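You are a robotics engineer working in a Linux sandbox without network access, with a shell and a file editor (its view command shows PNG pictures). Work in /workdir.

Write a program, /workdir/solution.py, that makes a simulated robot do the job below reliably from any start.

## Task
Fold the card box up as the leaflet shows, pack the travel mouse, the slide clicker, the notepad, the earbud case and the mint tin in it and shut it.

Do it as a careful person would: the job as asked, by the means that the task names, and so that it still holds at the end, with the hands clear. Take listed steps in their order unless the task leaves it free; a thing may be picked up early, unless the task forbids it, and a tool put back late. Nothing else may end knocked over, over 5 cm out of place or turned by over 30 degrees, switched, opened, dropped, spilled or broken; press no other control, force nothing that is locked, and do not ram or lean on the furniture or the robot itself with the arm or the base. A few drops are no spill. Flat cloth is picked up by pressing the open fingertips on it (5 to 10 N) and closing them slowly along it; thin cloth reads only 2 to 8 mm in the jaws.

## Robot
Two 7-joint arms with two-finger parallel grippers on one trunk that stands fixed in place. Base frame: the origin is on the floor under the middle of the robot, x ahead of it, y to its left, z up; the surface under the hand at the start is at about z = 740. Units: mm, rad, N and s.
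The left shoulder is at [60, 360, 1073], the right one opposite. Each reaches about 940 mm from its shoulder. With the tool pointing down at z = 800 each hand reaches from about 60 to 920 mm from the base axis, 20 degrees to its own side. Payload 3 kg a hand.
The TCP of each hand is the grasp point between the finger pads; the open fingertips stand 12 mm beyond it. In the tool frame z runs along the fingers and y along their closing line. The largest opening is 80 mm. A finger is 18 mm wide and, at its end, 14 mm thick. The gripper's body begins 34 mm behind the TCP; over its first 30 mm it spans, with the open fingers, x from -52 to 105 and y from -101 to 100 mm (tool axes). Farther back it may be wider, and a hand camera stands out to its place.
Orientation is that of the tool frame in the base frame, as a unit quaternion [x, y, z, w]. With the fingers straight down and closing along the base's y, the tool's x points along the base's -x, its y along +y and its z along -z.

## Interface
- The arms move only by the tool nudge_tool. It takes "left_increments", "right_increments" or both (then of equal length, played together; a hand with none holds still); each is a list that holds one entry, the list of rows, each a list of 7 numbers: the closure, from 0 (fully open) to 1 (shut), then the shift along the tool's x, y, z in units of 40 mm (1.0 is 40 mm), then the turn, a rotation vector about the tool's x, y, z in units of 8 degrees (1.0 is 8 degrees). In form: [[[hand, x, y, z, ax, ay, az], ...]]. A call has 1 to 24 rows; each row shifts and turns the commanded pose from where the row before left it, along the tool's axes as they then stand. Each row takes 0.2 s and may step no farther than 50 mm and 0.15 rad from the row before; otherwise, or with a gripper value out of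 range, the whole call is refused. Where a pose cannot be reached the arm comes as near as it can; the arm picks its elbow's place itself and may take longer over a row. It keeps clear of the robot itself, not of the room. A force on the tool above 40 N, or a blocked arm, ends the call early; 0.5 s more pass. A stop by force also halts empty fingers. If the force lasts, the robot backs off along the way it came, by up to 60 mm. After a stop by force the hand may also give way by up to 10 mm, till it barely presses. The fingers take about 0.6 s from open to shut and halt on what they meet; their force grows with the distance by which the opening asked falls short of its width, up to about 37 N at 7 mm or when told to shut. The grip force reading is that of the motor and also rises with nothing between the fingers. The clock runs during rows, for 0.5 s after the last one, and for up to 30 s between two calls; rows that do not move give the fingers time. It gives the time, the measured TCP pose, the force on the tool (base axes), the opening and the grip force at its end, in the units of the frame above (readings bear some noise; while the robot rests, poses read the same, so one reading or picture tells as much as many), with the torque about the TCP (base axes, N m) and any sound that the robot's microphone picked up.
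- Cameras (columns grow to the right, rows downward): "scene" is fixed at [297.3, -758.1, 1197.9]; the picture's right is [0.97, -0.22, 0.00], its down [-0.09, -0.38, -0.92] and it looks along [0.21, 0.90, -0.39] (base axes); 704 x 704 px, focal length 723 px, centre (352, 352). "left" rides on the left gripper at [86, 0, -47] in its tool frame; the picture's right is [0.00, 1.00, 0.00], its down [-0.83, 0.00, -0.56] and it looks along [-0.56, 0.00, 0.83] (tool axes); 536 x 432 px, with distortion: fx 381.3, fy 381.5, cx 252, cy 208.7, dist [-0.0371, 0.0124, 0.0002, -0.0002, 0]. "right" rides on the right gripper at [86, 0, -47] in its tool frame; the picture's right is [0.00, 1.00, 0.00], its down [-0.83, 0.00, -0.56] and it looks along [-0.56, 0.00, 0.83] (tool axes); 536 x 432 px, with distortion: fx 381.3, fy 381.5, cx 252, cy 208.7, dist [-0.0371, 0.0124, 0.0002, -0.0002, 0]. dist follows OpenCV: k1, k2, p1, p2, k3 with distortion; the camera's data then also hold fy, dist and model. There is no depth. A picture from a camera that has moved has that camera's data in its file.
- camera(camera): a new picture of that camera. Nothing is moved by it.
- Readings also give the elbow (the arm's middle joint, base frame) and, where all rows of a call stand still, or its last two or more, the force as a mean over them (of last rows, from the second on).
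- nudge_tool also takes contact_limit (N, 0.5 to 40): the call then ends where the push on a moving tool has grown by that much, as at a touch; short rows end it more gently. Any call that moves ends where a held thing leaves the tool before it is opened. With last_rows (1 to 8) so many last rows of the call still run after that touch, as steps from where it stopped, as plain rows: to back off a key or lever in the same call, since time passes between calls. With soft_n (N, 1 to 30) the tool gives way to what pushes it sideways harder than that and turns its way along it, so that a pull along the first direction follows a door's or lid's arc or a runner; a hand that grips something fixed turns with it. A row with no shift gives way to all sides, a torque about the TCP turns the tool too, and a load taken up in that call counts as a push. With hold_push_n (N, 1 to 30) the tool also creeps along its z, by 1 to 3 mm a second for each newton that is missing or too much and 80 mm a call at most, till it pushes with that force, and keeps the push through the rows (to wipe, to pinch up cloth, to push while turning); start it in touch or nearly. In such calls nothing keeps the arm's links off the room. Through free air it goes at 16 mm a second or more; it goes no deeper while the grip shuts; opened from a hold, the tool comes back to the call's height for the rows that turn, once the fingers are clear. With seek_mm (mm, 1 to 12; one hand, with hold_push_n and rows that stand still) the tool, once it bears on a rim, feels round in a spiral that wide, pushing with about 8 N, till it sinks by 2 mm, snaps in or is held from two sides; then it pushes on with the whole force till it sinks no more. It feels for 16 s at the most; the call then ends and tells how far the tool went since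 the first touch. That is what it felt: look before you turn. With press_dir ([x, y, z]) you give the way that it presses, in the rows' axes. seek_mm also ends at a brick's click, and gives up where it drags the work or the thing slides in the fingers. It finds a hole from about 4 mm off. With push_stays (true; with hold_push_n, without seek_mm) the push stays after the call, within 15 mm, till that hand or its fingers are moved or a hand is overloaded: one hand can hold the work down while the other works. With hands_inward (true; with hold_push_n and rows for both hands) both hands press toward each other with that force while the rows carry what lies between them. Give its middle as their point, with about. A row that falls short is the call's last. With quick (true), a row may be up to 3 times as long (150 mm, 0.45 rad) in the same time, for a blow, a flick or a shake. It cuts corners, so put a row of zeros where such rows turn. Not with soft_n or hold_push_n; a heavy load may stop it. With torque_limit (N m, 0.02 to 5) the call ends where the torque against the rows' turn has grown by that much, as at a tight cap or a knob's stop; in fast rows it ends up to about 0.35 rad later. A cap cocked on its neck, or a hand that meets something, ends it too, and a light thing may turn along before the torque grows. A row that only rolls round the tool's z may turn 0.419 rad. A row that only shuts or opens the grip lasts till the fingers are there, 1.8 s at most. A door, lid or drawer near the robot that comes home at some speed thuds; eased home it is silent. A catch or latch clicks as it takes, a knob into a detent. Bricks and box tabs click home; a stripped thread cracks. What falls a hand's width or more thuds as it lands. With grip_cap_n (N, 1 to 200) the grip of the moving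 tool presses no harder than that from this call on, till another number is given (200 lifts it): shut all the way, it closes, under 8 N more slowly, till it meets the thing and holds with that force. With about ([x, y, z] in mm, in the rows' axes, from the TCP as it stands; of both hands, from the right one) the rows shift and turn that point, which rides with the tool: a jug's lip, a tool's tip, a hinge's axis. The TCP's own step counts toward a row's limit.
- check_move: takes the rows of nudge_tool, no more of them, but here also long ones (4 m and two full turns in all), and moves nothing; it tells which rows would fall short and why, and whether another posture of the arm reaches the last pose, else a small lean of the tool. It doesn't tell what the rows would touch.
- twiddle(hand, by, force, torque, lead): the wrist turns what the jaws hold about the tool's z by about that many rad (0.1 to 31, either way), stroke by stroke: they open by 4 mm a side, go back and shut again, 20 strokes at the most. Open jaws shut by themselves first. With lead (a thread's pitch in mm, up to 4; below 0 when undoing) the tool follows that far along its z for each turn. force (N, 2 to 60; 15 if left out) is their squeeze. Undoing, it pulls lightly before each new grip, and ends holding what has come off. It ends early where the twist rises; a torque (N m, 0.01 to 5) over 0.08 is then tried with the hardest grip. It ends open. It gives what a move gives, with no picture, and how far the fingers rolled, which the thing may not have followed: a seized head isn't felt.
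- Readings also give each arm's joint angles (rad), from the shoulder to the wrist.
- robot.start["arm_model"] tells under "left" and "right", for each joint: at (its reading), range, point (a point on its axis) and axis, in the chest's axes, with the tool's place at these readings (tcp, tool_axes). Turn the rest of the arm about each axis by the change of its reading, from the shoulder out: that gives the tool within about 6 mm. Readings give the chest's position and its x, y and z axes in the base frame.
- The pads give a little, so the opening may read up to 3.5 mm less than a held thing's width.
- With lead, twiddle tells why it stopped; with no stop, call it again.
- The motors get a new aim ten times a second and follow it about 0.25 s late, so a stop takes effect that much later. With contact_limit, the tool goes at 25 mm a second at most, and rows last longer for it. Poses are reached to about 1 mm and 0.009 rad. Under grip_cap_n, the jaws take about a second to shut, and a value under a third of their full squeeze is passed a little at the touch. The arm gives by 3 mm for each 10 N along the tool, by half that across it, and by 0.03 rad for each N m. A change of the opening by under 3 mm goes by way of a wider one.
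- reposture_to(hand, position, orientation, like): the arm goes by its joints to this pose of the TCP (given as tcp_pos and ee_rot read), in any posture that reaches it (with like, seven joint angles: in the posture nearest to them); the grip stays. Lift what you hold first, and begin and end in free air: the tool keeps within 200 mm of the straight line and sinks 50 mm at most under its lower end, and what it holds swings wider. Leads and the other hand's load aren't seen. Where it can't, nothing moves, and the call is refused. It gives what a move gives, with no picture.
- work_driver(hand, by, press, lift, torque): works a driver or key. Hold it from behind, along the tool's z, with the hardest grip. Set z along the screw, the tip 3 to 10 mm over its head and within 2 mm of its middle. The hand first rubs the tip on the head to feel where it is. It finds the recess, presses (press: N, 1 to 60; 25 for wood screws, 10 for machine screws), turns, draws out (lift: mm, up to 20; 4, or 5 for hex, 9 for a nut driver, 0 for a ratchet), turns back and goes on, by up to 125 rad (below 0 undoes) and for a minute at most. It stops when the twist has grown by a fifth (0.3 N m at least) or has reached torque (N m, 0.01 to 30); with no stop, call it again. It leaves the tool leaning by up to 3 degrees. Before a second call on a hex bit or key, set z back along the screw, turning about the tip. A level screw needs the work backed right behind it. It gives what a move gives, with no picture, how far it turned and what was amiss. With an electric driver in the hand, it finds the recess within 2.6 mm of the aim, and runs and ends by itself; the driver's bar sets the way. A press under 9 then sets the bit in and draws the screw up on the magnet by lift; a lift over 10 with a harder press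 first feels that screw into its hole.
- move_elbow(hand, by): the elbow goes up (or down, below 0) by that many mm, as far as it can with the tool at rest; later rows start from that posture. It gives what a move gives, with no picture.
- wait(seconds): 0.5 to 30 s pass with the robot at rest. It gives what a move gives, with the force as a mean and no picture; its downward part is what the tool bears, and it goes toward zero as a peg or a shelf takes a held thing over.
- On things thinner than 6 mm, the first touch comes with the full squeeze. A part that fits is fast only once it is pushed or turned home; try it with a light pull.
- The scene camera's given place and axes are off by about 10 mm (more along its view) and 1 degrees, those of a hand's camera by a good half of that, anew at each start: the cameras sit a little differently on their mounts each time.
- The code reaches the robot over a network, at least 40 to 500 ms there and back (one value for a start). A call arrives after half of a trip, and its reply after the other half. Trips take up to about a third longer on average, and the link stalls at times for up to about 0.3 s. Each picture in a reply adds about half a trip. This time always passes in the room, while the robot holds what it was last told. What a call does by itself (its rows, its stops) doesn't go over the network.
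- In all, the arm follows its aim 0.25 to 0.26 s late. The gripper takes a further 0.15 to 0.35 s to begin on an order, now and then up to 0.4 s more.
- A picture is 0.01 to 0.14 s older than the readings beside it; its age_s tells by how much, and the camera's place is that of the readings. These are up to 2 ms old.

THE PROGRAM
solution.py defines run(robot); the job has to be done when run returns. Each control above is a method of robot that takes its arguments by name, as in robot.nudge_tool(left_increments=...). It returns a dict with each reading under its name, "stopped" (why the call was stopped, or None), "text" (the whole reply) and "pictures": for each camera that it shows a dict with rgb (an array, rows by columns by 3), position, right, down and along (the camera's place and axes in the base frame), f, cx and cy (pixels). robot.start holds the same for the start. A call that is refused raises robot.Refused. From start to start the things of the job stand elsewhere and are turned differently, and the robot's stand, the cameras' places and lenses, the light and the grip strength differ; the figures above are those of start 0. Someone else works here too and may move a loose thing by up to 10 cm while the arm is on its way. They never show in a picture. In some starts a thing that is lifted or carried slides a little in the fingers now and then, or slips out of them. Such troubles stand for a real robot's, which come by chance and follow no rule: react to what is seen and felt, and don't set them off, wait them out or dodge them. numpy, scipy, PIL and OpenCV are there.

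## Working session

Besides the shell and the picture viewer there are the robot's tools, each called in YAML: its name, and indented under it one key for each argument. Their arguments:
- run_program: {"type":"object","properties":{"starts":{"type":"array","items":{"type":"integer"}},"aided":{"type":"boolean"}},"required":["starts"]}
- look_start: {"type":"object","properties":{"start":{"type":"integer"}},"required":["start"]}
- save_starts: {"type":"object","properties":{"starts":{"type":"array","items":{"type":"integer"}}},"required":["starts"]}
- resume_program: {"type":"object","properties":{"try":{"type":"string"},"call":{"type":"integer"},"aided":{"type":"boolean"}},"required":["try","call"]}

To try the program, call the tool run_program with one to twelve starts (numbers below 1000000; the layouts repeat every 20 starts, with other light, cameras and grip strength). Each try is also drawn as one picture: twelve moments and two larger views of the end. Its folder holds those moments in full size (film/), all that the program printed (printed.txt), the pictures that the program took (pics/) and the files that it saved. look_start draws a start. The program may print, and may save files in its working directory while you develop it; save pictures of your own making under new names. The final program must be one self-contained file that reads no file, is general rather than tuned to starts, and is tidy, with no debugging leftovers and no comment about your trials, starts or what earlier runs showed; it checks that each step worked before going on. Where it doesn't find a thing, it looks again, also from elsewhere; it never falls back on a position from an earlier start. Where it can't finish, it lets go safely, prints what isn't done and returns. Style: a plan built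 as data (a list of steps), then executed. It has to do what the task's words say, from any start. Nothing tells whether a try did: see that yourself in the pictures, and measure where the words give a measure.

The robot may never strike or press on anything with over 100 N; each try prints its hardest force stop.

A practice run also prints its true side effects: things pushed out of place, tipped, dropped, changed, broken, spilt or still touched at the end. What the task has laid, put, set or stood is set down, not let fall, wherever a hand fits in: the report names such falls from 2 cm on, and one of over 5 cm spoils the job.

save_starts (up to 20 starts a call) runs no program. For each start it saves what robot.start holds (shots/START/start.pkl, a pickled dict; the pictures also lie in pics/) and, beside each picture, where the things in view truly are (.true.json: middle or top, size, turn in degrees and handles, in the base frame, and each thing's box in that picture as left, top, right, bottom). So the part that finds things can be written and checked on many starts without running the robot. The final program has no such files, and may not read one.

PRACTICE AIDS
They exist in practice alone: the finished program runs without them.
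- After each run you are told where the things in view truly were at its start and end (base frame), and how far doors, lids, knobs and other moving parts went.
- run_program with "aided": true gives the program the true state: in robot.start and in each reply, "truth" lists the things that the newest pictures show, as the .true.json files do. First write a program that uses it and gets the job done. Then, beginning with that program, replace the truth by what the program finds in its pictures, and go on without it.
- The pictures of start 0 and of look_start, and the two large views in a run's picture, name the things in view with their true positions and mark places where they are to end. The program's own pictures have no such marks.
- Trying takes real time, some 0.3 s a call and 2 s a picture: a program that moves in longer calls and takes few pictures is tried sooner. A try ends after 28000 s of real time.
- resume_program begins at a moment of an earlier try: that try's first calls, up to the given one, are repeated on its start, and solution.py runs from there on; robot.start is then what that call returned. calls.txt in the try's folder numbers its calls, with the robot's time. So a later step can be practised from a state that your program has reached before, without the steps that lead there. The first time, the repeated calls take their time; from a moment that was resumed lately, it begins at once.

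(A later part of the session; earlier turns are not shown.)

```bash
cd /workdir; cat src/c_job.py; cat src/f_plan.py
```

```text
# ---------------------------------------------------------------- the job

Thing = namedtuple('Thing', 'colour extent radii')      # it is gripped across its first extent
THINGS = {
    'travel mouse': Thing('blue', (54, 89, 28), (25, 36, 14)),
    'slide clicker': Thing('black', (32, 100, 18), (5, 5, 5)),
    'notepad': Thing('yellow', (50, 50, 20), (1, 1, 1)),
    'earbud case': Thing('white', (44, 56, 22), (8, 8, 8)),
    'mint tin': Thing('green', (60, 42, 19), (4, 4, 4)),
}
ROLL = (52, 52, 164), (26, 26, 2)
STAGES = {                      # folds that move together, and the angles at which they may be found
    ('front wall', 'wall top', 'inner wall'): [(0, 0, 0), (0, 10, 35), (50, 11, 33), (66, 23, 93), (90, 90, 90)],
    ('back wall', 'lid', 'lid flap'): [(0, 0, 50), (42, 0, 50), (50, 45, 45), (75, 55, 60), (90, 80, 60), (90, 90, 90)],
}
OVERHEAD = (vec(-25, 0, 370), 0, 30), (vec(0, 120, 400), -90, 20), (vec(-40, 40, 470), 0, 30)     # views of the box
ASLANT = (vec(20, 300, 250), -90, -20), (vec(200, -20, 290), -175, 0), (vec(170, 90, 330), -150, 0)
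PARKED = {'left': vec(420, 520, 1010), 'right': vec(400, -270, 1020)}


class Job:
    """The arms, and what is known of the table and of all that is on it."""

    def __init__(self, robot):
        self.rig = Rig(robot)
        self.left, self.right = self.rig.left, self.rig.right
        self.lenses = {'left': Lens(), 'right': Lens()}
        self.table = 740.0
        self.box = self.edge = self.leaflet = None
        self.things, self.rolls, self.packed = {}, [], []
        self.blank_views, self.blank_place = [], None
        self.hitches = 0                # in the present step

    def other(self, arm):
        return self.left if arm is self.right else self.right

    def park(self, arm):
        parked = Pose(PARKED[arm.side], downward(0), OPEN)
        if np.linalg.norm(arm.pos - parked.p) > 20:
            try:
                arm.travel(parked)
            except OutOfReach:                          # the other arm is in the way
                arm.shift(vec(10, 70 * arm.sign, 20))
                arm.travel(parked)

    def view(self, arm):
        hand, other_hand = (Pose(a.pos, a.ori, a.gap) for a in (arm, self.other(arm)))
        return View(arm.picture(), self.lenses[arm.side], hand, other_hand)

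    def view_from(self, arm, eye, heading=0, tilt=34):
        """A view from `eye`, or from as near to it as the arm comes."""
        with suppress(OutOfReach):
            arm.travel(viewpoint(eye, heading, tilt)._replace(gap=OPEN))
        return self.view(arm)

    def view_down(self, eye):
        """The right hand's view down from `eye`; beyond easy reach, a slanting view from nearer by."""
        out = self.right.shoulder[0] + np.sqrt(max(560 ** 2 - (eye[1] - self.right.shoulder[1]) ** 2, 300 ** 2))
        beyond = max(eye[0] - out, 0)
        return self.view_from(self.right, eye - beyond * EX, 0, 34 - np.degrees(np.arctan2(beyond, eye[2] - self.table)))

    def fit_box(self, view, panel=None):
        """Fit the box to a view, with the fold of the named panel left open; tell whether it was found."""
        box = self.box
        folds = next((group for group in STAGES if panel in group[:2]), (panel,) * bool(panel))
        angles = [FOLD[name] for name in folds]
        spread = np.r_[15, 15, 5, 0, np.full(len(FOLD), 2.0)]
        spread[angles] = 25
        believed = box.state.copy()
        for widely in (False, True):
            start = box.search(view, 150, np.arange(-40, 41, 4.0), 5.0)[0][1] if widely else believed
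            fits = []
            for k, stage in enumerate([believed[angles]] + STAGES.get(folds, [0, 50, 88] * len(folds))):
                box.state = start.copy()
                box.state[angles] = stage
                fit = box.fit([view], spread)
                if fit.share > 0.7 and np.all(fit.doubt[:3] < (1, 1, 0.5)):
                    fits.append((fit.share + 0.03 * (k == 0), box.state))
            box.state = max(fits, key=lambda pair: pair[0], default=(0, believed.copy()))[1]
            if fits:
                if box['front wall'] > 82:              # it stands so only when the inner wall has locked it
                    box['wall top'] = box['inner wall'] = 90
                return True
        return False

    def see_box(self, panel=None, arm=None):
        """Look at the box and measure a panel's fold, if need be from several places; returns the view."""
        arm, ear = arm or self.left, 'ear' in (panel or '').split()
        self.park(self.other(arm))
        middle = self.box.frame.point([0, 60, 0])
        for offset, heading, tilt in ASLANT if panel == 'lid' else OVERHEAD:
            if arm is self.right:
                offset = offset * (1, -1, 1) - 50 * EY
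            view = self.view_from(arm, middle + offset, heading * arm.sign, tilt)
            if self.fit_box(view, None if ear else panel):
                if ear:
                    self.box[panel] = self.box.ear_angle(view, panel)
                return view
        raise Hitch('the box is not where or as it should be')

    def is_in_box(self, place):
        return bool(np.all(np.abs(self.box.frame.local(place)[:2]) < (92, 78)))

    def loose_things(self):
        return {name: solid for name, solid in self.things.items() if name not in self.packed}

    def is_free(self, place):
        """Whether a thing could lie at this place: on the table, and not in a roll or on the leaflet."""
        depth, along, _ = self.leaflet.local(vec(*place))
        return (self.edge.local(vec(*place))[0] > 0 and (depth < 0 or abs(along) > LEAFLET[1] / 2)
                and all(np.linalg.norm(place - roll.state[:2]) > 38 for roll in self.rolls))

    def see_things(self, *names):
        """Find these things, or all that are still to be packed; a doubtful find is looked at from straight above."""
        best = dict.fromkeys(names or (name for name in THINGS if name not in self.packed), 0.4)
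        eyes = [self.edge.point(place) for place in ((200, -150, 400), (200, -330, 400), (310, -230, 380), (110, -230, 380),
                                                     (370, -100, 380), (200, -30, 460))]
        if names:
            eyes = [self.things[names[0]].frame.origin + 380 * UP, *eyes, self.box.frame.point(380 * UP)]
        while eyes and min(best.values()) < 0.8:
            eye = eyes.pop(0)
            view = self.view_down(eye)
            for name in best:
                solid = Solid(*THINGS[name], self.table)
                share = solid.spot([view], [eye], 270, self.is_free)
                if share > best[name] + 0.03:
                    best[name] = share
                    if share > 0.7:
                        self.things.setdefault(name, solid).state = solid.state
                    if share < 0.8 and np.linalg.norm(solid.state[:2] - eye[:2]) > 50:
                        eyes.insert(0, solid.frame.origin + 380 * UP)
        if min(best.values()) <= 0.7:
            raise Hitch('not found: ' + ', '.join(name for name in best if best[name] <= 0.7))

    def free_from(self):
        """The y beyond which no loose thing lies."""
        return max((solid.frame.point(solid.points)[:, 1].max() for solid in self.loose_things().values()), default=0.0)

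    def station(self, out, clear, least_x=0.0):
        """A place for the box (x, y, yaw): that far from the table's edge, and `clear` beyond the loose things."""
        x, y, _ = self.edge.point([out, self.free_from() + clear, 0])
        return vec(max(x, least_x), y, np.degrees(np.arctan2(self.edge.axes[1, 0], self.edge.axes[0, 0])))

    def is_at(self, station, within=6.0):
        return np.all(np.abs(self.box.state[:3] - station) < (within, 3 * within, 3))


def find_rolls(job):
    """The rolls that stand in a row beside the things; the black one, which shows poorly, is between the others."""
    blue, black, green = (Solid(colour, *ROLL, job.table) for colour in ('blue', 'black', 'green'))
    tiles = [job.edge.point([out, y, 0]) for out in range(60, 400, 80) for y in range(-540, -190, 80)]
    for y in (-330, -430, -240):
        view = job.view_from(job.right, job.edge.point([200, y, 460]))
        found = [roll for roll in (blue, green) if roll.spot([view], tiles, 42) > 0.5]
        if len(found) == 2:
            black.state = (blue.state + green.state) / 2
            return [blue, black, green]
    return found


def survey(job):
    """Find the table's edge, the blank, the leaflet and the rolls, and learn how the cameras sit."""
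    right_view = job.view_from(job.right, vec(440, -170, 1200))
    for eye in (vec(440, 250, 1200), vec(520, 150, 1250), vec(420, 380, 1200)):
        left_view = job.view_from(job.left, eye)
        job.box = Box(eye[0] + 50, eye[1] - 50, job.table)
        merit, job.box.state = job.box.search(left_view, 250, np.arange(-60, 61, 4.0), 5.0)[0]
        if merit > 1.0:
            break
    else:
        raise Hitch('the blank was not found')
    job.park(job.right)
    middle = job.box.frame.point([0, 60, 0])
    left_views = [job.view_from(job.left, middle + offset, heading, tilt) for offset, heading, tilt in (
        (vec(-20, -90, 320), 65, 15), (vec(-150, 30, 250), 0, 5), (vec(0, 130, 320), -90, 15))]
    job.park(job.left)
    right_views = [job.view_from(job.right, middle + offset, heading, tilt) for offset, heading, tilt in (
        (vec(70, -220, 270), 160, 10), (vec(0, -260, 300), 90, 12), (vec(0, -420, 270), 90, 0), (vec(-130, -200, 270), 15, 5))]
    job.blank_views = [left_view, *left_views, *right_views, right_view]
    spread = np.r_[20, 20, 5, 4, np.zeros(len(FOLD))]
    if job.box.fit(job.blank_views, spread, (30, 20, 12, 8, 5, 4, 3, 3), calibrate=True).share < 0.75:
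        raise Hitch('the blank was not made out')
    job.table, job.blank_place = job.box.state[3], job.box.state[:3].copy()
    job.edge = find_table_edge([left_view, right_view], job.table)
    job.leaflet = find_leaflet([left_view, right_view, *left_views], job.table, job.edge.origin[0] + 270)
    job.rolls = find_rolls(job)
    job.see_things()


# ---------------------------------------------------------------- the plan

# A step is done when its action has run and its panel, if it names one, is seen folded beyond the least angle.
Step = namedtuple('Step', 'title action arguments panel least', defaults=((), None, None))
LID, FRONT, WALL_TOP = (245,), (-165,), (-78.5, 52.5, 26)       # where a hand holds the box down
TRIES = 5

PLAN = [
    Step('look over the table', survey),
    Step('raise the near side', lift_near_side, (), 'near side', 30),
    Step('set the near side square', set_square, ('near side', 'right', LID), 'near side', 79),
    Step('raise the far side', lift_far_side, (), 'far side', 30),
    Step('set the far side square', set_square, ('far side', 'left', FRONT), 'far side', 79),
    Step('turn the far back ear in', turn_ear, ('far back ear', 'left', FRONT), 'far back ear', 70),
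    Step('turn the far front ear in', turn_ear, ('far front ear', 'right', LID), 'far front ear', 70),
    Step('turn the near front ear in', turn_ear, ('near front ear', 'right', LID), 'near front ear', 70),
    Step('turn the near back ear in', turn_ear, ('near back ear', 'left', FRONT), 'near back ear', 70),
    Step('raise the front wall', lift_front, (), 'front wall', 30),
    Step('roll the inner wall in', roll_front, (), 'front wall', 82),
    Step('raise the far wing', lift_lid_flap, ('far wing',), 'far wing', 30),
    Step('set the far wing square', set_square, ('far wing', 'left', WALL_TOP), 'far wing', 88),
    Step('raise the near wing', lift_lid_flap, ('near wing',), 'near wing', 30),
    Step('set the near wing square', set_square, ('near wing', 'left', WALL_TOP), 'near wing', 88),
    Step('raise the flap of the lid', lift_lid_flap, ('lid flap',), 'lid flap', 30),
    Step('raise the back wall', lift_back, (), 'back wall', 25),
    Step('pack the travel mouse', pack, ('travel mouse', (-35, -16), 90, (-22, 0))),
    Step('pack the slide clicker', pack, ('slide clicker', (-22, 56), 0, (-9, 0))),
    Step('pack the notepad', pack, ('notepad', (57, 0), 0, (0, 49))),
    Step('pack the earbud case', pack, ('earbud case', (55, -19), 0)),
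    Step('pack the mint tin', pack, ('mint tin', (-1, -11), 0)),
    Step('shut the lid', shut_lid, (), 'lid', 74),
    Step('press the lid and the front home', press_shut, (), 'lid', 85),
]


def clear_hands(job):
    """Set down whatever a hand holds, open it and take it away."""
    for arm in (job.right, job.left):
        arm.sync()
        if arm.aim.gap == 0 and arm.gap > 1.2:
            with suppress(Hitch):
                arm.shift(UP * min(job.table + GRIP_HEIGHT - 4 - arm.pos[2], 0), step=4, contact_limit=4)
            with suppress(Hitch):
                arm.grip(min(arm.gap + (8 if arm.gap > 20 else 30), OPEN), rest=1, grip_cap_n=200)
    for arm in (job.right, job.left):
        if arm.pos[2] < HIGH - 20:
            with suppress(Hitch):
                arm.shift(-arm.aim.R[:, 2] * 50, step=10)
    for arm in (job.right, job.left):
        with suppress(Hitch):
            job.park(arm)


def attempt(job, step):
    """Carry out a step and check it; raises Hitch if it has not worked."""
    step.action(job, *step.arguments)
    if step.panel:
        job.see_box(step.panel)
        if job.box[step.panel] < step.least:
            raise Hitch(f'the {step.panel} stands at only {job.box[step.panel]:.0f} degrees')


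def step_after_hitch(job, index):
    """Let go, see how things stand, and tell with which step to go on."""
    clear_hands(job)
    step = PLAN[index]
    if index == 0:
        return index
    job.see_box(step.panel)
    for k, other in enumerate(PLAN[:index + 1]):
        if step.panel and other.panel == step.panel and job.box[step.panel] < other.least:
            return k
    return index + (step.panel is not None)


def execute(job, index=0):
    """Work through the plan; returns the steps that are not done."""
    hitches, failed = [0] * len(PLAN), False
    while index < len(PLAN) and hitches[index] < TRIES:
        try:
            if failed:
                index, failed = step_after_hitch(job, index), False
            else:
                job.hitches = hitches[index]
                attempt(job, PLAN[index])
                index += 1
        except Exception as hitch:
            print(f'{PLAN[index].title}: {hitch}')
            hitches[index] += 1
            failed = True
    return PLAN[index:]


def run(robot):
    job = Job(robot)
    undone = execute(job)
    clear_hands(job)
    print('Not done: ' + '; '.join(step.title for step in undone) if undone else 'The box is packed and shut.')
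```

```bash
cd /workdir; cat src/d_fold.py
```

```text
# ---------------------------------------------------------------- moving the box

def fingertips(job, arm, Y, height):
    """The pose with both open fingertips at that height over the box's middle line."""
    return job.box.frame.pose(vec(0, Y, height + TIP), downward(-90 * arm.sign), OPEN)


@contextmanager
def held_down(job, arm, first_pose, Y, height=CARD, force=13):
    """Take an arm to its first pose, while the other holds the box down with its open fingertips."""
    holder = job.other(arm)
    for hand in (job.left, job.right):
        hand.travel(first_pose if hand is arm else fingertips(job, holder, Y, height + 25), LOW)
    pin(job, holder, Y, height, force)
    yield
    holder.shift(UP * 45)


def pin(job, arm, Y, height=CARD, force=24):
    """Bring the open fingertips down on the card."""
    arm.go(fingertips(job, arm, Y, height + 3))
    arm.go(fingertips(job, arm, Y, height - force / 3.3 - 1.5), step=2.5, rest=2)
    if arm.force[2] < 4:
        raise Hitch('the fingertips have not met the card')
    arm.press(force - 2, 6)


def carry(job, station, *arms):
    """Move the box along the table with the hands that hold it."""
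    grasps = {arm: job.box.frame.local_pose(arm.aim) for arm in arms}
    start, ways = job.box.state[:3].copy(), {arm: [] for arm in arms}
    for share in (0.05, 0.2, 0.5, 0.8, 0.95, 1):
        job.box.state[:3] = start + (station - start) * share
        for arm, grasp in grasps.items():
            ways[arm].append(job.box.frame.pose(*grasp))
    job.rig.play(ways, step=12, turn=3, rest=1)


def tip(job, arm, axis, pivot, *angles):
    """Tip the box, which this hand holds level, about a line; returns the frame of the tipped box."""
    grasp = job.box.frame.local_pose(arm.aim)
    frames = [job.box.frame.tipped(axis, pivot, angle) for angle in angles]
    arm.go(*(frame.pose(*grasp) for frame in frames), step=15, turn=4, rest=1)
    return frames[-1]


def hold_wall(job, arm, name):
    """Pinch a standing wall from above."""
    place, heading, height = {'near side': ((-96.5, -55), 90, 41), 'far side': ((96.5, 25), -90, 41),
                              'front wall': ((0, -78.5), 0, 38)}[name]
    pose = job.box.frame.pose(vec(*place, height), downward(heading), 40)
    arm.travel(pose._replace(p=pose.p + UP * 45))
    arm.go(pose, step=15)
    arm.grip(0, grip_cap_n=20 if name == 'front wall' else 200)
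    if not 1.2 < arm.gap < 13:
        raise Hitch(f'the {name} is not between the fingers')


def let_go(arm, gap=40.0):
    arm.grip(gap, grip_cap_n=200)
    arm.shift(-arm.aim.R[:, 2] * 45)


def bring(job, station, wall):
    """Move the box to a station, unless it is there, with the right hand on one of its walls."""
    if abs(job.box.state[0] - station[0]) > 12 or not job.is_at(station, 20):
        job.park(job.left)
        hold_wall(job, job.right, wall)
        carry(job, station, job.right)
        let_go(job.right)
        job.see_box()


def slide_blank(job):
    """Draw the flat blank square to the table's edge, till its near side overhangs it; it lags behind the fingertips."""
    spots = {job.left: 215, job.right: -110}

    def on_card(arm, height):
        return job.box.frame.pose(vec(0, spots[arm], height + EDGE_TIP), downward(-90 * arm.sign) @ rot(EY, DRAG_LEAN), 0)

    for _ in range(8):
        job.see_box()
        if job.is_at(job.station(112, 200), 4):
            return
        for arm in spots:
            arm.travel(on_card(arm, 25))
        job.rig.play({arm: [on_card(arm, 10)] for arm in spots})
        job.rig.play({arm: [on_card(arm, 0)] for arm in spots}, step=2.5, rest=3)
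        for arm in spots:
            arm.press(16, 8)
        if job.blank_views:
            gauge_table(job, np.mean([arm.pos[2] for arm in spots]) - EDGE_TIP - CARD + 0.3)
        x, y, yaw = job.box.state[:3]
        aside = job.station(112, 214)
        with suppress(Hitch):
            if y < aside[1] and not job.is_at(aside, 15):
                carry(job, vec(x - 8, aside[1], yaw), *spots)
                carry(job, aside, *spots)
            carry(job, job.station(112, 200), *spots)
        job.rig.play({arm: [Pose(arm.aim.p + UP * 40, arm.aim.R)] for arm in spots})
    raise Hitch('the blank does not follow the fingertips')


def gauge_table(job, height):
    """Take the table's height as felt, and fit the cameras' mounts again."""
    job.table = height
    for shape in (job.box, *job.things.values(), *job.rolls):
        shape.state[3] = height
    job.edge.origin[2] = job.leaflet.origin[2] = height
    blank = Box(0, 0, height)
    blank.state[:3] = job.blank_place
    blank.fit(job.blank_views, np.r_[20, 20, 5, 0, np.zeros(len(FOLD))], (6, 4, 3), calibrate=True)
    job.blank_views = []


# ---------------------------------------------------------------- flaps

HANDLES = {                     # where a flap's crease is worked, and the side to which the camera is turned
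    'near side': (vec(-96.5, -60), -EY), 'far side': (vec(96.5, 10), EY),
    'front wall': (vec(0, -81.5), -EX), 'inner wall': (vec(15, -137.4), -EX),
    'near wing': (vec(-92.5, 215), EY), 'far wing': (vec(92.5, 215), EY), 'lid flap': (vec(0, 283), -EX),
}


class Crease:
    """Poses at a flap, by their place out from its crease and up, and by the hand's lean toward the box."""

    def __init__(self, frame, name):
        self.frame, self.name = frame, name
        self.hinge, self.camera_side = HANDLES[name]
        self.out, self.length = PANELS[name].out, PANELS[name].length

    def at(self, out, up, lean, gap=None):
        R = rot(np.cross(self.out, UP), lean) @ tool(-UP, self.camera_side)
        return self.frame.pose(self.hinge + self.out * out + UP * up, R, gap)

    def on(self, radius, angle, push=0):
        """The jaws round the flap, that far from the crease, with the flap at that angle."""
        return self.at(radius * cosd(angle), CARD / 2 + radius * sind(angle) - push, angle - 90)

    def ledge(self, out, up, lean, gap):
        """The top of the outer finger's pad at this place."""
        return self.at(out - cosd(lean) * gap / 2 + 6 * sind(lean), up - sind(lean) * gap / 2 - 6 * cosd(lean), lean, gap)

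    def hook(self, arm, low, high, lean, gap):
        """Bring the top of the outer pad under the flap's edge, and lift it."""
        beside, under = self.length + 14, self.length - 9
        arm.travel(self.ledge(beside, low + 60, lean * (self.name != 'near wing'), gap), LOW)
        arm.go(self.ledge(beside, low, lean, gap), step=15)
        arm.go(self.ledge(under, low, lean, gap), self.ledge(under, high, lean, gap), step=8)

    def clasp(self, arm):
        arm.grip(0, grip_cap_n=200)
        if not 1.2 < arm.gap < 6:
            raise Hitch(f'the {self.name} is not between the fingers')

    def seat(self, arm):
        """Lower the held flap till its crease bears on the table; returns the height of the TCP over the crease."""
        if not arm.shift(-UP * 45, step=5, contact_limit=7):
            raise Hitch(f'the {self.name} has not come down on the table')
        return self.frame.local(arm.pos)[2] - CARD / 2


def stand_flap(job, arm, name, lean, station=None):
    """Set down the flap that the hand holds, turn it upright, take the box to a station, and let go."""
    crease = Crease(job.box.frame, name)
    radius = crease.seat(arm) / cosd(lean)
    offset = (crease.frame.local(arm.pos) - crease.hinge) @ crease.out + radius * sind(lean)
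    job.box.state[:2] += (crease.frame.axes @ crease.out)[:2] * offset
    crease.frame = job.box.frame
    arm.go(*(crease.on(radius, angle, 3) for angle in np.linspace(90 + lean, 94, 4)), rest=6)
    arm.go(crease.on(radius, 90, -1))
    if station is not None:
        carry(job, station, arm)
    let_go(arm, 50)
    job.box[name] = 50
    job.box.state[:2] -= (job.box.frame.axes @ crease.out)[:2] * 10


def lift_near_side(job):
    """Take the near side by its edge, where it overhangs the table, and stand it up."""
    slide_blank(job)
    job.park(job.left)
    crease = Crease(job.box.frame, 'near side')
    crease.hook(job.right, -2.5, 36, -17, OPEN)
    crease.clasp(job.right)
    stand_flap(job, job.right, 'near side', -17, job.station(108, 200, 400) - EX * 10)


def lift_far_side(job):
    """Tip the box over the table's edge by its near side, so that the left hand gets under the far side."""
    job.park(job.left)
    hold_wall(job, job.right, 'near side')
    carry(job, job.station(62, 200), job.right)
    tip(job, job.right, EY, vec(-62, 0), -4, -8, -11.5)
    crease = Crease(job.box.frame, 'far side')
    crease.hook(job.left, 26, 36, -17, 60)
    job.right.grip(70)
    crease.clasp(job.left)
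    job.right.go(Pose(job.right.aim.p + vec(0, -60, 50), job.box.frame.axes @ downward(90)))
    job.park(job.right)
    stand_flap(job, job.left, 'far side', -17, job.station(118, 200))


def make_room(job, name):
    """Swing the left elbow aside before the hand goes to the near wing, if that is close to the shoulder."""
    if name == 'near wing' and job.box.state[0] < 510:
        job.left.reposture(job.left.aim, swung=True)


def set_square(job, name, side, held_at):
    """Push a raised flap past its place with the shut fingertips, till it stands square by itself."""
    arm, panel = getattr(job, side), PANELS[name]
    hinge, radius = panel.crease + EY * 40 * arm.sign * (panel.parent == 'floor'), panel.length - 12

    def corner(out, up):
        return job.box.frame.pose(hinge + panel.out * (out + 14) + UP * (up + TIP), downward(-90 * arm.sign), 0)

    def against(angle):
        return corner(radius * cosd(angle) + CARD / 2 * sind(angle), CARD / 2 * (1 - cosd(angle)) + radius * sind(angle))

    top = 160 + 4 * min(job.hitches, 2)
    outside = panel.length * max(cosd(job.box[name]), 0) + 11
    make_room(job, name)
    with held_down(job, arm, corner(outside, 75), *held_at):
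        arm.go(corner(outside, 28), step=15)
        arm.go(*map(against, np.linspace(100, top, 8)), step=8)
        job.rig.wait(6)
        arm.go(*map(against, np.linspace(top, 100, 6)[1:]), corner(14, 38), corner(14, 80), step=12)
    job.box[name] = 87


def turn_ear(job, name, side, held_at):
    """Pinch an ear and turn it inward past its place, so that it stays there."""
    arm, (sx, sy) = getattr(job, side), np.sign(PANELS[name].crease[:2])
    bring(job, job.station(116, 200, 432 if arm is job.left and sx < 0 else 398), 'near side')

    def held(angle, flip, gap=None, height=38):
        along = vec(-sx * sind(angle), sy * cosd(angle))
        return job.box.frame.pose(vec(sx * 97.5, sy * 79.8, height) + along * 43, tool(-UP, along * flip), gap)

    flip = min((1, -1), key=lambda flip: abs(arm.twist(held(75, flip))))
    start = job.box[name]
    with held_down(job, arm, held(start, flip, 40, 80), *held_at):
        arm.go(held(start, flip), step=15)
        arm.grip(0, grip_cap_n=200)
        if not 1.2 < arm.gap < 6:
            raise Hitch(f'the {name} is not between the fingers')
        arm.go(*(held(angle, flip) for angle in np.linspace(start, 151, 21)[1:]))
        job.rig.wait(3)
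        arm.go(*(held(angle, flip) for angle in np.linspace(151, 88, 9)[1:]), rest=1)
        let_go(arm, 30)
    job.box[name] = 85


# ---------------------------------------------------------------- the front

def inner_crease(wall, inner):
    """Where the inner wall's crease is, out from the front crease and up, with both walls at these angles."""
    top = (wall + inner) / 2
    return np.array([49.9 * cosd(wall) + 6 * cosd(top), CARD / 2 + 49.9 * sind(wall) + 6 * sind(top)])


def lift_front(job):
    """Tip the box by its far side, take the inner wall by its edge and raise the front with it."""
    left, right = job.left, job.right
    job.park(left)
    job.see_things()
    job.park(right)
    hold_wall(job, left, 'far side')
    carry(job, job.station(141, 285), left)
    crease = Crease(tip(job, left, EY, vec(-130, 0), -6, -12, -17), 'inner wall')
    crease.hook(right, -10, 6, -25, 74)
    left.grip(60)
    crease.clasp(right)
    left.shift(UP * 45)
    job.park(left)
    crease.frame = job.box.frame
    right.go(crease.at(0, 50, 0), step=8, turn=4, rest=1)
    radius = crease.seat(right) - 3
    carry(job, job.station(122, 155), right)
    job.box['wall top'], job.box['inner wall'] = 22, 66
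    left.travel(fingertips(job, left, 240, 30))
    pin(job, left, 240)
    crease = Crease(job.box.frame, 'front wall')
    crease.hinge = crease.hinge + EX * crease.frame.local(right.pos)[0]

    def held(wall, inner, push=0):
        out, up = inner_crease(wall, inner) + radius * np.array([cosd(inner), sind(inner)])
        return crease.at(out, up - push, inner - 90)

    right.go(*(held(wall, 90 + max(wall - 20, 0) / 2, 2) for wall in (10, 20, 30, 40, 50, 60, 70, 80, 88, 96)), rest=14)
    right.go(*(held(*angles) for angles in ((80, 120), (70, 112), (60, 104), (52, 96))), rest=1)
    let_go(right, 30)
    left.shift(UP * 45)
    job.box['front wall'], job.box['wall top'], job.box['inner wall'] = 50, 11, 33


def roll_front(job):
    """Roll the inner wall over the front ears and down into the box, and press its tabs home."""
    left, right = job.left, job.right
    left.travel(fingertips(job, left, 240, 30))
    pin(job, left, 240)
    crease = Crease(job.box.frame, 'front wall')

    def rolling(wall, inner, lean, gap=None, off=0, lift=0):
        """The inner fingertip on the inner wall's back; with no gap given, the outer one at the front wall."""
        off += CARD / 2 + max(0, 14 * sind(180 + lean - inner))
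        touch = inner_crease(wall, inner) + np.array([[cosd(inner), sind(inner)], [sind(inner), -cosd(inner)]]) @ (32, off)
        gap = gap or (2.5 - touch[0]) / cosd(lean)
        out, up = touch + np.array([[cosd(lean), -sind(lean)], [sind(lean), cosd(lean)]]) @ (gap / 2, TIP)
        return crease.at(out, up + lift, lean, gap)

    bend = job.box['wall top'] + job.box['inner wall']
    first = max(95, 50 + bend)
    right.travel(rolling(50, first, -10, 62, 14, 45), LOW)
    right.go(rolling(50, first, -10, 62, 14), step=15)
    right.go(*(rolling(wall, max(inner, wall + bend + 8), lean, 62) for wall, inner, lean in
               ((50, 95, -10), (61, 115, -15), (72, 135, -20), (82, 155, -25), (85, 168, -25))), step=10, rest=1)
    for inner, lean in ((180, -25), (200, -22), (220, -15), (238, -8), (254, 0)):
        right.go(rolling(90, max(inner, 98 + bend), lean), step=5, rest=2)
    right.go(rolling(90, 270, 0)._replace(gap=0), step=5, rest=3)
    for _ in range(4):
        if right.gap > 11:
            job.rig.wait(2)
    if not 6 < right.gap < 12:
        raise Hitch('the inner wall has not turned down')
    right.grip(0, rest=1, grip_cap_n=10)
    job.rig.sounds.clear()
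    for _ in range(12):                         # the creases give way slowly under a steady push
        clicked = any('click' in sound for sound in job.rig.sounds)
        right.press(35, 34)
        job.rig.wait(6)
        if clicked:
            break
    right.shift(UP * 8, step=4)
    right.grip(36, grip_cap_n=200)
    right.shift(UP * 70)
    left.shift(UP * 45)
    for name in ('front wall', 'wall top', 'inner wall', 'near side', 'far side', 'near front ear', 'far front ear'):
        job.box[name] = 90


# ---------------------------------------------------------------- the lid

def pitch(job, station, angle):
    """Take the box to a station by its front wall and tip its lid up; returns the hand's level pose."""
    job.park(job.left)
    hold_wall(job, job.right, 'front wall')
    carry(job, station, job.right)
    level = job.right.aim
    tip(job, job.right, EX, vec(0, -83), angle / 2, angle)
    return level


def lift_lid_flap(job, name):
    """Tip the lid up, take one of its wings or its flap by the edge, and stand it up."""
    station = job.station(110, 145) if name == 'far wing' else job.station(126, 145, 437 if name == 'lid flap' else 525)
    corners = station * (1, 1, 0) + np.array([(98, -83, 0), (95, 280, 0)]) @ job.edge.axes.T
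    station[0] -= max(job.leaflet.local(corners)[:, 0].max() + 12, 0)
    level = pitch(job, station, 8 if name == 'lid flap' else 11)
    make_room(job, name)
    crease = Crease(job.box.frame, name)
    crease.hook(job.left, 25, 34, -20, OPEN)
    job.right.go(level, turn=4, rest=1)
    job.right.grip(70, grip_cap_n=200)
    crease.clasp(job.left)
    job.right.shift(UP * 45)
    stand_flap(job, job.left, name, -20)


def slanted(job, Y, height, tilt):
    """The open fingertips at this place, pointing toward +Y by `tilt`, with the camera on top."""
    along = vec(0, sind(tilt), -cosd(tilt))
    return job.box.frame.pose(vec(0, Y, height) - TIP * along, tool(along, np.sign(tilt) * EY), OPEN)


def behind_lid(job, wall, lid, distance, tilt=60):
    """The open fingertips on the lid's outside, that far from its crease, with the back wall and the lid at these angles."""
    along, inward = vec(0, cosd(wall + lid), sind(wall + lid)), vec(0, -sind(wall + lid), cosd(wall + lid))
    touch = vec(0, 81.3 + 49.2 * cosd(wall), CARD / 2 + 49.2 * sind(wall)) + along * distance - inward * CARD / 2
    upper = vec(0, -cosd(tilt), sind(tilt))
    _, Y, height = touch - FINGER * np.tanh(8 * inward @ upper) * upper
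    return slanted(job, Y, height, -tilt)


def lift_back(job):
    """Get under the lid and raise it with the back wall, so that both stay half up."""
    left, right = job.left, job.right
    level = pitch(job, job.station(max(112, 400 - job.edge.origin[0]), 145), 13)
    left.travel(slanted(job, 345, 100, -60))
    left.go(*(slanted(job, *place, -60) for place in ((345, 33), (262, 33), (262, 48))), step=15)
    right.go(level, turn=4, rest=1)
    left.go(*(behind_lid(job, 0.86 * a, 0.14 * a, np.interp(a, (25, 60), (140, 128))) for a in range(25, 106, 10)), step=20, rest=1)
    job.rig.wait(10)
    left.go(*(behind_lid(job, a, 0, 128) for a in (85, 70, 55, 40, 32)), step=20, rest=1)
    left.shift(job.box.frame.axes @ vec(0, 70))
    let_go(right, 36)
    job.box['back wall'] = 40


def on_lid(job, slope, roll, push, distance=3):
    """One fingertip, or with no roll both, on the lid near its crease; the lid is `slope` short of level."""
    along, inward = vec(0, -cosd(slope), sind(slope)), vec(0, -sind(slope), -cosd(slope))
    place = vec(0, 81.3, 50.7 - push) + along * (distance + 47 * sind(roll)) - inward * (TIP + CARD / 2)
    return job.box.frame.pose(place, tool(inward, rot(inward, roll) @ along), OPEN)


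def on_flap(job, slope, angle, off=0):
    """The fingertips on the lid's flap, with the flap at that angle; their ends roll over it as it turns."""
    crease, steep = vec(0, 81.3 - 152.5 * cosd(slope), 50.7 + 152.5 * sind(slope)), angle - slope
    edge = FINGER * np.tanh((steep - 55) / 8)
    touch = crease - (23 - edge) * vec(0, cosd(steep), sind(steep)) + (CARD / 2 + off) * vec(0, -sind(steep), cosd(steep))
    _, Y, height = touch - edge * vec(0, cosd(55), sind(55))
    return slanted(job, Y, height, 55)


def swing_lid(job):
    """Swing the lid over till the back wall stands upright; the right hand keeps the box from sliding."""
    left, right = job.left, job.right
    left.travel(slanted(job, 350, 90, -60))
    right.travel(slanted(job, -120, 36, 55), LOW)
    right.go(slanted(job, -88.5, 36, 55), step=10)
    if job.box['lid'] < 25:
        left.go(behind_lid(job, job.box['back wall'] - 10, 0, 135), step=20)
        left.go(*(behind_lid(job, 0.86 * a, 0.14 * a, np.interp(a, (60, 100), (135, 100))) for a in (45, 60, 75, 90, 100)), step=20, rest=2)
        left.go(*(behind_lid(job, 90, lid, 110 - lid, 50) for lid in (20, 30, 40)), step=15, rest=2)
        left.go(on_lid(job, 45, 0, 0, 65), on_lid(job, 42, 20, 0, 35), step=10)
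    else:                                       # its crease is bent already and would give first: push at the crease
        left.go(slanted(job, 190, 42, -60), step=20)
        left.go(*(slanted(job, 84 + 49.2 * cosd(wall), 6 + 49.2 * sind(wall), -60) for wall in (45, 60, 75, 90)), step=10, rest=2)
        left.go(on_lid(job, 45, 0, 0), on_lid(job, 42, 20, 0), step=10)
    left.go(on_lid(job, 38, 40, 0), step=10, rest=2)
    left.go(on_lid(job, 30, 40, 3), on_lid(job, 24, 40, 9), step=4, rest=2)


def shut_lid(job):
    """Swing the lid over, tuck its flap in behind the front wall and press it down."""
    left, right = job.left, job.right
    job.see_box('back wall')
    swing_lid(job)
    right.go(slanted(job, -135, 40, 55), slanted(job, -135, 125, 55), on_flap(job, 24, 45, 16), step=20)
    for slope, angle in ((24, 45), (24, 60), (23, 75), (22, 90), (21, 100), (18, 104), (15, 106), (12.5, 108)):
        job.rig.play({left: [on_lid(job, slope, 40, 9)], right: [on_flap(job, slope, angle)]}, step=6, rest=2)
    right.shift(job.box.frame.axes @ vec(0, -30), step=8, rest=2)
    right.shift(job.box.frame.axes @ vec(0, -50, 30))
    for slope in (8, 3, 0, -3):
        left.go(on_lid(job, slope, 40, 9), step=5, rest=3)
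    job.rig.wait(3)
    left.shift(UP * 16, step=4)
    left.shift(UP * 100, step=20)
    for name in FOLD:
        job.box[name] = 90


def press_shut(job):
    """Press the lid's front edge down, and then the front wall, so that its tabs sit fully in their slots."""
    arm = job.right
    job.park(job.left)
    arm.travel(fingertips(job, arm, -52, 85))
    arm.go(fingertips(job, arm, -52, 49), step=4, rest=3, contact_limit=15)
    arm.shift(UP * 12, step=4)
    pin(job, arm, -78.5, 52.5)
    for _ in range(2):
        arm.press(34, 12)
        job.rig.wait(5)
    arm.shift(UP * 16, step=4)
    arm.shift(UP * 60)
    job.rig.wait(10)
```

```bash
cd /workdir; cat src/e_pack.py; cat dev/tail.py; cat dev/h.sh
```

```text
# ---------------------------------------------------------------- packing

GRIP_HEIGHT = 19.5              # of the TCP over what the thing rests on
CARRY_HEIGHT = 84.0             # over the table: the thing just clears the walls
ROOM = 8.0                      # more clearance than this is no better
INSIDE = np.array([(90, 200, 16), (-90, 200, 16), (-90, -70, 16), (90, -70, 16)])      # within the shut lid's wings and flap


def aloft(job, pose):
    return Pose(vec(*pose.p[:2], job.table + CARRY_HEIGHT), pose.R)


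def footprint(solid):
    """Points round the thing, level with the fingers."""
    face = solid.faces(solid.frame.point(1e4 * UP))[0]
    return solid.frame.point(resample(face, 5)[0] * (1, 1, 0) + 16 * UP)


def surroundings(job, name):
    """Points on all that the hand must keep clear of when it handles this thing."""
    points = [footprint(solid) for other, solid in job.things.items() if other != name]
    points += [footprint(roll) + UP * height for roll in job.rolls for height in range(-150, 151, 25)]
    points.append(job.leaflet.point([LEAFLET * (u, v, u) for u, v in product(np.linspace(0, 1, 18), np.linspace(-0.5, 0.5, 24))]))
    for frame, face in zip(job.box.parts(job.box.state)[1:], job.box.faces(job.box.frame.point(25 * UP))[1:]):
        edge = frame.point(resample(face, 6)[0])
        points.append(np.c_[edge[:, :2], np.minimum(edge[:, 2], job.table + 44)])
    return np.concatenate(points)


def clearance(points, pose, blocks):
    """The least distance from the points to blocks at this pose; below 0 where they overlap."""
    local = Frame(pose.p, pose.R).local(points[np.linalg.norm(points[:, :2] - pose.p[:2], axis=1) < 140])
    beyond = np.abs(local[:, None] - blocks.mean(1)) - (blocks[:, 1] - blocks[:, 0]) / 2
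    distances = np.linalg.norm(np.maximum(beyond, 0), axis=2) + np.minimum(beyond.max(2), 0)
    return min(distances.min(initial=np.inf), 2 * ROOM)


def hand_room(arm, points, pose):
    return clearance(points, pose, hand_blocks(pose.gap)) if abs(arm.twist(pose)) < 152 else -np.inf


def thing_room(points, solid, frame):
    """The clearance round the thing if it lay at this frame."""
    x, y, _ = solid.extent / 2 - 0.15 * solid.radii
    return clearance(points, Pose(frame.origin, frame.axes), np.array([((-x, -y, -20), (x, y, 70))]))


def best_grasp(arm, points, solid, frame):
    """The clearance of the best grasp on the thing at this frame, and that grasp."""
    width, length, _ = solid.extent
    options = []
    for heading, along, spare in product(range(90, 450, 90 if width == length else 180), (0, -0.1, 0.1), (20, 10)):
        axes = downward(heading)
        pose = frame.pose(axes[:, 0] * along * length + UP * GRIP_HEIGHT, axes, min(width + spare, OPEN))
        room = hand_room(arm, points, pose)
        options.append((min(room, ROOM) - 15 * abs(along) + spare / 10 - abs(arm.twist(pose)) / 200, room, pose))
    return max(options, key=lambda option: option[0])[1:]


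def draw_clear(job, name):
    """Slide a thing that the jaws cannot get round to a freer place, with the fingertips on its top."""
    arm, solid, points = job.right, job.things[name], surroundings(job, name)
    frame, options = solid.frame, []
    for distance, bearing in product((25, 45, 65, 90, 120), range(0, 360, 20)):
        move = distance * vec(cosd(bearing), sind(bearing))
        path = [Frame(frame.origin + move * share, frame.axes) for share in (0.2, 0.4, 0.6, 0.8, 1)]
        passage = min(thing_room(points, solid, on_way) for on_way in path)
        if passage > -2 and job.edge.local(path[-1].origin)[0] > 50:
            room = best_grasp(arm, points, solid, path[-1])[0]
            options.append((min(room, 1.5 * ROOM) + min(passage, ROOM) - distance / 30, move))
    if not options:
        raise Hitch(f'there is no room round the {name}')
    move = max(options, key=lambda option: option[0])[1]
    tops = [frame.pose(vec(0, along * solid.extent[1], solid.extent[2] + TIP), downward(heading), 0)
            for along in (0, -0.15, 0.15) for heading in range(0, 360, 15)]
    top = max(tops, key=lambda top: min(hand_room(arm, points, top._replace(p=top.p + move * share)) for share in (0, 0.5, 1)))
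    if hand_room(arm, points, top) < 0:
        raise Hitch(f'the hand cannot get at the {name}')
    arm.travel(top._replace(p=top.p + 15 * UP))
    if not arm.shift(-20 * UP, step=2, contact_limit=3):
        raise Hitch(f'the fingertips have not met the {name}')
    arm.press(6, 3)
    arm.shift(move, step=8, rest=1)
    arm.shift(50 * UP)
    solid.state[:2] += move[:2]


def see_thing(job, name, view):
    """Find the thing in this view, at or near the place where it was; tell whether it is there."""
    solid = job.things[name]
    before = solid.state.copy()
    for widely in (False, True):
        if widely and solid.spot([view], [before], 120, job.is_free) < 0.6:
            break
        solid.state[3] = job.table + CARD * job.is_in_box(solid.frame.origin)
        if solid.settle(view) > 0.6:
            return True
        solid.state = before.copy()
    solid.state = before
    return False


def pick_up(job, name):
    """Hover over the thing, make sure of its place, grip it and lift it; returns the grasp in the thing's frame."""
    arm, solid = job.right, job.things[name]
    for _ in range(6):
        room, grasp = best_grasp(arm, surroundings(job, name), solid, solid.frame)
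        if room < 3 - 3 * job.is_in_box(grasp.p):
            draw_clear(job, name)
            continue
        planned = solid.frame
        arm.travel(aloft(job, grasp)._replace(gap=grasp.gap))
        if not see_thing(job, name, job.view(arm)):
            job.see_things(name)
        elif np.abs(planned.local(solid.frame.point(solid.points)) - solid.points).max() < 6:
            break
    else:
        raise Hitch(f'the {name} was not within the grasp')
    hold = planned.local_pose(grasp)
    grasp = solid.frame.pose(*hold[:2], grasp.gap)
    arm.go(grasp._replace(p=grasp.p + 35 * UP), rest=1)
    if arm.go(grasp, step=5, contact_limit=5) and arm.pos[2] > grasp.p[2] + 3:
        raise Hitch(f'the hand has met something on its way to the {name}')
    arm.grip(0, grip_cap_n=20)
    check_grip(job, name)
    arm.go(aloft(job, arm.aim), step=15)
    check_grip(job, name)
    return hold


def check_grip(job, name):
    if not -7 < job.right.gap - THINGS[name].extent[0] < 3:
        job.things[name].state[:2] = job.right.pos[:2]
        raise Hitch(f'the {name} is not in the jaws')


def best_spot(job, name, hold, place, heading, push):
    """The hand's pose that sets the thing down at or near its place in the box, with the most room to spare."""
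    solid, points, options = job.things[name], surroundings(job, name), []
    bounds = np.concatenate([points, job.box.frame.point(resample(INSIDE, 6)[0])])
    for flip, x, y in product((0, 180), range(-9, 10, 3), range(-9, 10, 3)):
        frame = Frame(*job.box.frame.pose(vec(*place, CARD) + (x, y, 0), downward(heading + flip) @ hold.R.T)[:2])
        pose = frame.pose(*hold[:2], solid.extent[0] + 5)
        pushed = Frame(frame.origin + job.box.frame.axes @ vec(*push) * 0.8, frame.axes)
        room = min(hand_room(job.right, points, pose) + 3, thing_room(bounds, solid, frame), thing_room(bounds, solid, pushed), ROOM - 2)
        options.append((room - np.hypot(x, y) / 5 - abs(job.right.twist(pose) - job.right.twist(job.right.aim)) / 200, pose))
    return max(options, key=lambda option: option[0])[1]


def carry_low(job, name, goal):
    """Take the held thing to a pose at the same height, turning it where there is room; else go over the top."""
    arm, points = job.right, surroundings(job, name)
    start = arm.aim
    h0, h1 = arm.heading(start), arm.heading(goal)
    for window in ((0, 0.8), (0.35, 0.8), (0.6, 0.8)):
        way = [Pose(start.p + (goal.p - start.p) * u, downward(np.interp(u, window, (h0, h1)))) for u in np.linspace(0, 1, 21)[1:]]
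        rooms = [clearance(points, pose, hand_blocks(arm.gap)) for pose in (start, *way)]
        if min(rooms) >= min(rooms[0] - 1, ROOM):
            arm.go(*way)
            return
    arm.travel(goal)


def lower(arm, pose):
    """Lower the held thing till it bears; tell whether the hand came down to about this pose."""
    if not arm.go(Pose(pose.p + 18 * UP, pose.R), step=6, contact_limit=5):
        arm.go(Pose(pose.p - 4 * UP, pose.R), step=3, contact_limit=3)
    return arm.pos[2] < pose.p[2] + 14


def leave(arm, gap):
    arm.grip(gap, rest=1, grip_cap_n=200)
    arm.shift(65 * UP, step=15)


def look_into_box(job):
    view = job.see_box(arm=job.right)
    return [name for name in job.things if job.is_in_box(job.things[name].frame.origin) and see_thing(job, name, view)]


def push_along(job, name, goal):
    """Push a thing over the floor of the box to this place, with the fingertips."""
    arm, solid, frame = job.right, job.things[name], job.box.frame
    start = frame.local(solid.frame.origin)
    axis = np.argmax(np.abs(goal - start[:2]))
    way = np.eye(3)[axis] * np.sign(goal[axis] - start[axis])
    behind = start + way * (np.min((frame.local(footprint(solid)) - start) @ way) - FINGER) + UP * GRIP_HEIGHT
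    points = surroundings(job, name)
    poses = [frame.pose(behind - 6 * way + aside * np.cross(UP, way), downward(90 * axis), 6) for aside in (0, -4, 4, -8, 8)]
    pose = max(poses, key=lambda pose: min(hand_room(arm, points, pose), 4))
    arm.travel(pose._replace(p=pose.p + 45 * UP))
    if arm.go(pose, step=5, contact_limit=4):
        raise Hitch(f'the fingertips do not fit in beside the {name}')
    arm.shift(frame.axes @ way * (6 + abs(goal[axis] - start[axis])), step=4, contact_limit=6)
    arm.shift(-4 * frame.axes @ way)
    arm.shift(65 * UP, step=15)
    solid.state[:2] = frame.point(start + way * abs(goal[axis] - start[axis]))[:2]


def pack(job, name, place, heading, push=(0, 0)):
    """Set a thing down at a place in the box, with the hand at that heading, and push it on to make room for the next."""
    arm = job.right
    job.park(job.left)
    hold = pick_up(job, name)
    solid = job.things[name]
    origin = solid.frame.pose(*hold[:2], solid.extent[0] + 10)
    pose = best_spot(job, name, hold, place, heading, push)
    carry_low(job, name, aloft(job, pose))
    check_grip(job, name)
    if not lower(arm, pose):
        arm.go(aloft(job, pose), step=15)
        carry_low(job, name, aloft(job, origin))
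        lower(arm, origin)
        leave(arm, origin.gap)
        raise Hitch(f'the {name} does not go down into its place')
    check_grip(job, name)
    leave(arm, pose.gap)
    turned = pose.R @ hold.R.T
    solid.state[:] = *(pose.p - turned @ hold.p)[:2], np.degrees(np.arctan2(turned[1, 0], turned[0, 0])), job.table + CARD
    if name not in look_into_box(job):
        raise Hitch(f'the {name} is not seen in the box')
    if np.abs(job.box.frame.local(solid.frame.origin)[:2] - place).max() > 14:
        raise Hitch(f'the {name} is not in its place')
    if any(push):
        push_along(job, name, np.add(place, push))
        if name not in look_into_box(job):
            raise Hitch(f'the {name} is not seen in the box')
    X, Y, _ = job.box.frame.local(footprint(solid)).T
    if np.abs(X).max() > INSIDE[0, 0] or Y.min() < INSIDE[2, 1]:
        raise Hitch(f'the {name} lies in the way of the lid')
    job.packed.append(name)


# ======== DEV
import pickle, base64, time, traceback
np.set_printoptions(precision=1, suppress=True, linewidth=220)
_print=print
def print(*a,**k):
    with open('dev.txt','a') as f: _print(*a,file=f,**k)
TN={n:'card box '+n.replace('near','left').replace('far','right').replace('wing','lid wing') for n in FOLD}
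AB={n:''.join(w[0] for w in n.split()).replace('fw','FW' if n=='front wall' else 'fw') for n in FOLD}
def _dump(o):
    if isinstance(o,(Lens,Frame,Shape)): return ('@',type(o).__name__,_dump(o.__dict__))
    if isinstance(o,dict): return {k:_dump(v) for k,v in o.items()}
    if type(o) is list: return [_dump(v) for v in o]
    return o
def _load(o):
    if type(o) is tuple and len(o)==3 and isinstance(o[0],str) and o[0]=='@':
        x=object.__new__(globals()[o[1]]); x.__dict__.update(_load(o[2])); return x
    if isinstance(o,dict): return {k:_load(v) for k,v in o.items()}
    if type(o) is list: return [_load(v) for v in o]
    return o
class D: A={}; T={}; n=CFG.get('call',0); shots=[]; states={}; step=-1; job=None; line=''; k=0; fits=[]; hit=[]
def _note(r):
    for t in r.get('truth') or []: D.T[t['name']]=t
def _state(job): return pickle.loads(pickle.dumps(dict(job=_dump({k:v for k,v in job.__dict__.items() if k not in ('rig','left','right','blank_views')}),aims=[tuple(a.aim) for a in (job.left,job.right)],call=D.n,T=dict(D.T))))
def angles(changed=False):
    A={n:D.T[t]['now'] for n,t in TN.items() if t in D.T}; old=D.A; D.A={n:a if abs(a-old.get(n,0))>1.5 else old.get(n,0) for n,a in A.items()}
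    return ' '.join('%s%.0f'%(AB[n],a) for n,a in A.items() if abs(a-old.get(n,0)*changed)>1.5)
def where(): 
    f=[x for x in traceback.extract_stack() if x.name not in ('_call','call','play','go','shift','grip','where','travel','press','_fit','fit_box')]
    return '%s:%d'%(f[-1].name,f[-1].lineno)
def tr(tag=''):
    job=D.job; b=D.T.get('card box'); F=job.box.frame; f=lambda v:','.join('%.0f'%x for x in v)
    print('    .',D.n,tag,*(['box',f([*F.local(np.array(b['centre'])),b['yaw']-job.box.state[2],b['tilt']])] if b else []),angles(True),*['%s(%s F%s g%.0f)'%(a.side[0].upper(),f(F.local(a.pos)),f(F.axes.T@a.force),a.gap) for a in (job.left,job.right) if a.pos[2]<job.table+200])
_call0=Rig.call
def _call(s,control,**k):
    D.n+=1
    try: r=_call0(s,control,**k)
    except Hitch as e: print('   !',D.n,where(),str(e)[:150]); raise
    _note(r); t=r['text']
    if control!='camera': open('log.txt','a').write('%d %d %.0f %s %s | %s | %s\n'%(D.step,D.n,s.last['t'],control[:6],where(),*(' '.join([str(a.pos.round().tolist()),str(a.reading('joint angles').round(1).tolist()),'F'+str(a.force.round().tolist()),'g%.1f'%a.gap]).replace('.0,',',').replace('.0]',']').replace(', ',',') for a in (s.left,s.right))))
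    x=re.findall(r'out of reach.*?(\(row.*)',t)+re.findall('heard: .*',t)
    if (r['stopped'] and not ('contact_limit' in k and 'changed by' in r['stopped'])) or x: print('   !',D.n,where(),(r['stopped'] or '')[11:75],*[y[:90] for y in x])
    if D.step in CFG.get('trace',()) and control=='nudge_tool' and min(a.pos[2] for a in (s.left,s.right) if a.side+'_increments' in k)<D.job.table+CFG.get('below',110): tr(where())
    return r
Rig.call=_call
_view0=Job.view
def _view(s,arm):
    v=_view0(s,arm); pic=dict(v.camera); pic['png']=cv2.imencode('.png',pic.pop('rgb'))[1]
    D.shots.append(dict(tag='%d/%d %s'%(D.step,D.n,arm.side[0]),side=arm.side,pic=pic,hands=[(a.pos,a.ori,a.gap) for a in (arm,s.other(arm))],truth=dict(D.T),state=_state(s)['job'])); return v
Job.view=_view
_sfit0=Shape.fit
def _sfit(s,*a,**k):
    f=_sfit0(s,*a,**k)
    if isinstance(s,Box): D.fit=f; D.fits.append(f.share)
    return f
Shape.fit=_sfit
_fit0=Job.fit_box
def _fit(s,view,panel=None):
    before=s.box.state.copy(); D.fits=[]; ok=_fit0(s,view,panel); b=D.T.get('card box'); st=s.box.state; sh=[f for f in D.fits]
    err=st[:3]-[*b['centre'][:2],b['yaw']] if b else np.zeros(3); n=panel
    print('  see#%d'%(len(D.shots)-1),'' if ok else 'FAILED',*['%.2f'%x for x in sh],'moved',(st[:3]-before[:3]).round().astype(int),*(['ERR',err] if np.abs(err).max()>2 else []),*(['%s=%.0f'%(AB[n],s.box[n]),'(%.0f)'%D.T[TN[n]]['now'] if TN[n] in D.T else ''] if n else []),'|',angles(True)); return ok
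Job.fit_box=_fit
_st0=see_thing
def see_thing(job,name,view):
    s=job.things[name]; b=s.state.copy(); ok=_st0(job,name,view); t=D.T.get(name); inb=job.is_in_box(s.frame.origin)
    if not ok or name not in job.packed or t and np.abs(s.state[:2]-t['centre'][:2]).max()>3:
        print('  thing#%d'%(len(D.shots)-1),name,'' if ok else 'FAILED','%.2f'%D.share,'moved',(s.state-b)[:3],*(['err',s.state[:2]-t['centre'][:2],'tilt',t['tilt'],'z',t['centre'][2]] if t else []),*(['in box',job.box.frame.local(s.frame.origin)[:2]] if inb else []))
    return ok
_se0=Solid.settle
def _se(s,*a,**k): D.share=_se0(s,*a,**k); return D.share
Solid.settle=_se
_dc0=draw_clear
def draw_clear(job,name):
    b=job.things[name].state.copy(); _dc0(job,name); print('  drawn clear',name,(job.things[name].state-b)[:2])
_at0=attempt
class Done(BaseException): pass
def attempt(job,step):
    k=PLAN.index(step); D.step=k
    if not job.hitches: D.states[k]=_state(job)
    if k>CFG.get('last',99): raise Done
    print(k,step.title,'call',D.n,'t=%.0f'%job.rig.last['t'],*(['box',job.box.state[:3].round().astype(int)] if job.box else []))
    try: _at0(job,step)
    except Hitch as e:
        D.hit.append(k); print('HITCH',D.n,[(f.name,f.lineno) for f in traceback.extract_tb(e.__traceback__)][2:5]); job.box and tr()
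        if not CFG.get('retry',1): print(e); raise Done
        raise
    except Exception: _print('BUG',traceback.format_exc()[-700:]); raise Done
    if k==0: print('  table %.1f edge %.1f'%(job.table,job.edge.origin[0]),job.edge.axes[1,0].round(3),'leaf',job.leaflet.origin[:2],'rolls',len(job.rolls),'fit %.2f'%D.fit.share,'things err',max([np.abs(s.state[:2]-D.T[n]['centre'][:2]).max().round(1) for n,s in job.things.items() if n in D.T]+[0]))
def run(robot):
    job=D.job=Job(robot); _note(robot.start); t0=time.time()
    if CFG.get('state'):
        st=pickle.loads(base64.b64decode(CFG['state'])); job.__dict__.update(_load(st['job'])); D.T={**st['T'],**D.T}
        job.left.aim,job.right.aim=(Pose(*a) for a in st['aims'])
    try:
        if 'extra' in globals(): extra(job)
        else:
            undone=execute(job,CFG.get('first',0)); clear_hands(job); print('UNDONE',[s.title for s in undone[:1]]); D.line='UNDONE %s'%[s.title for s in undone[:1]]
    except Done: pass
    except Exception: _print(traceback.format_exc()[-700:])
    print('end t=%.0f real %.0f table %.1f'%(job.rig.last['t'],time.time()-t0,job.table),angles())
    _print(D.line,'step',D.step,'hitches',D.hit)
    pickle.dump(D.shots,open('shots.pkl','wb')); pickle.dump(D.states,open('states.pkl','wb'))
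#!/bin/bash
# h.sh RUN STEP [N]: the dev lines of one step
awk -v k="$2" '/^[0-9]+ /{on=($1==k)} on' runs/$1/dev.txt | sed 's/the force on the tool passed its limit/F/; s/(the readings are.*//' | head -${3:-14} | cut -c1-${4:-175}
```

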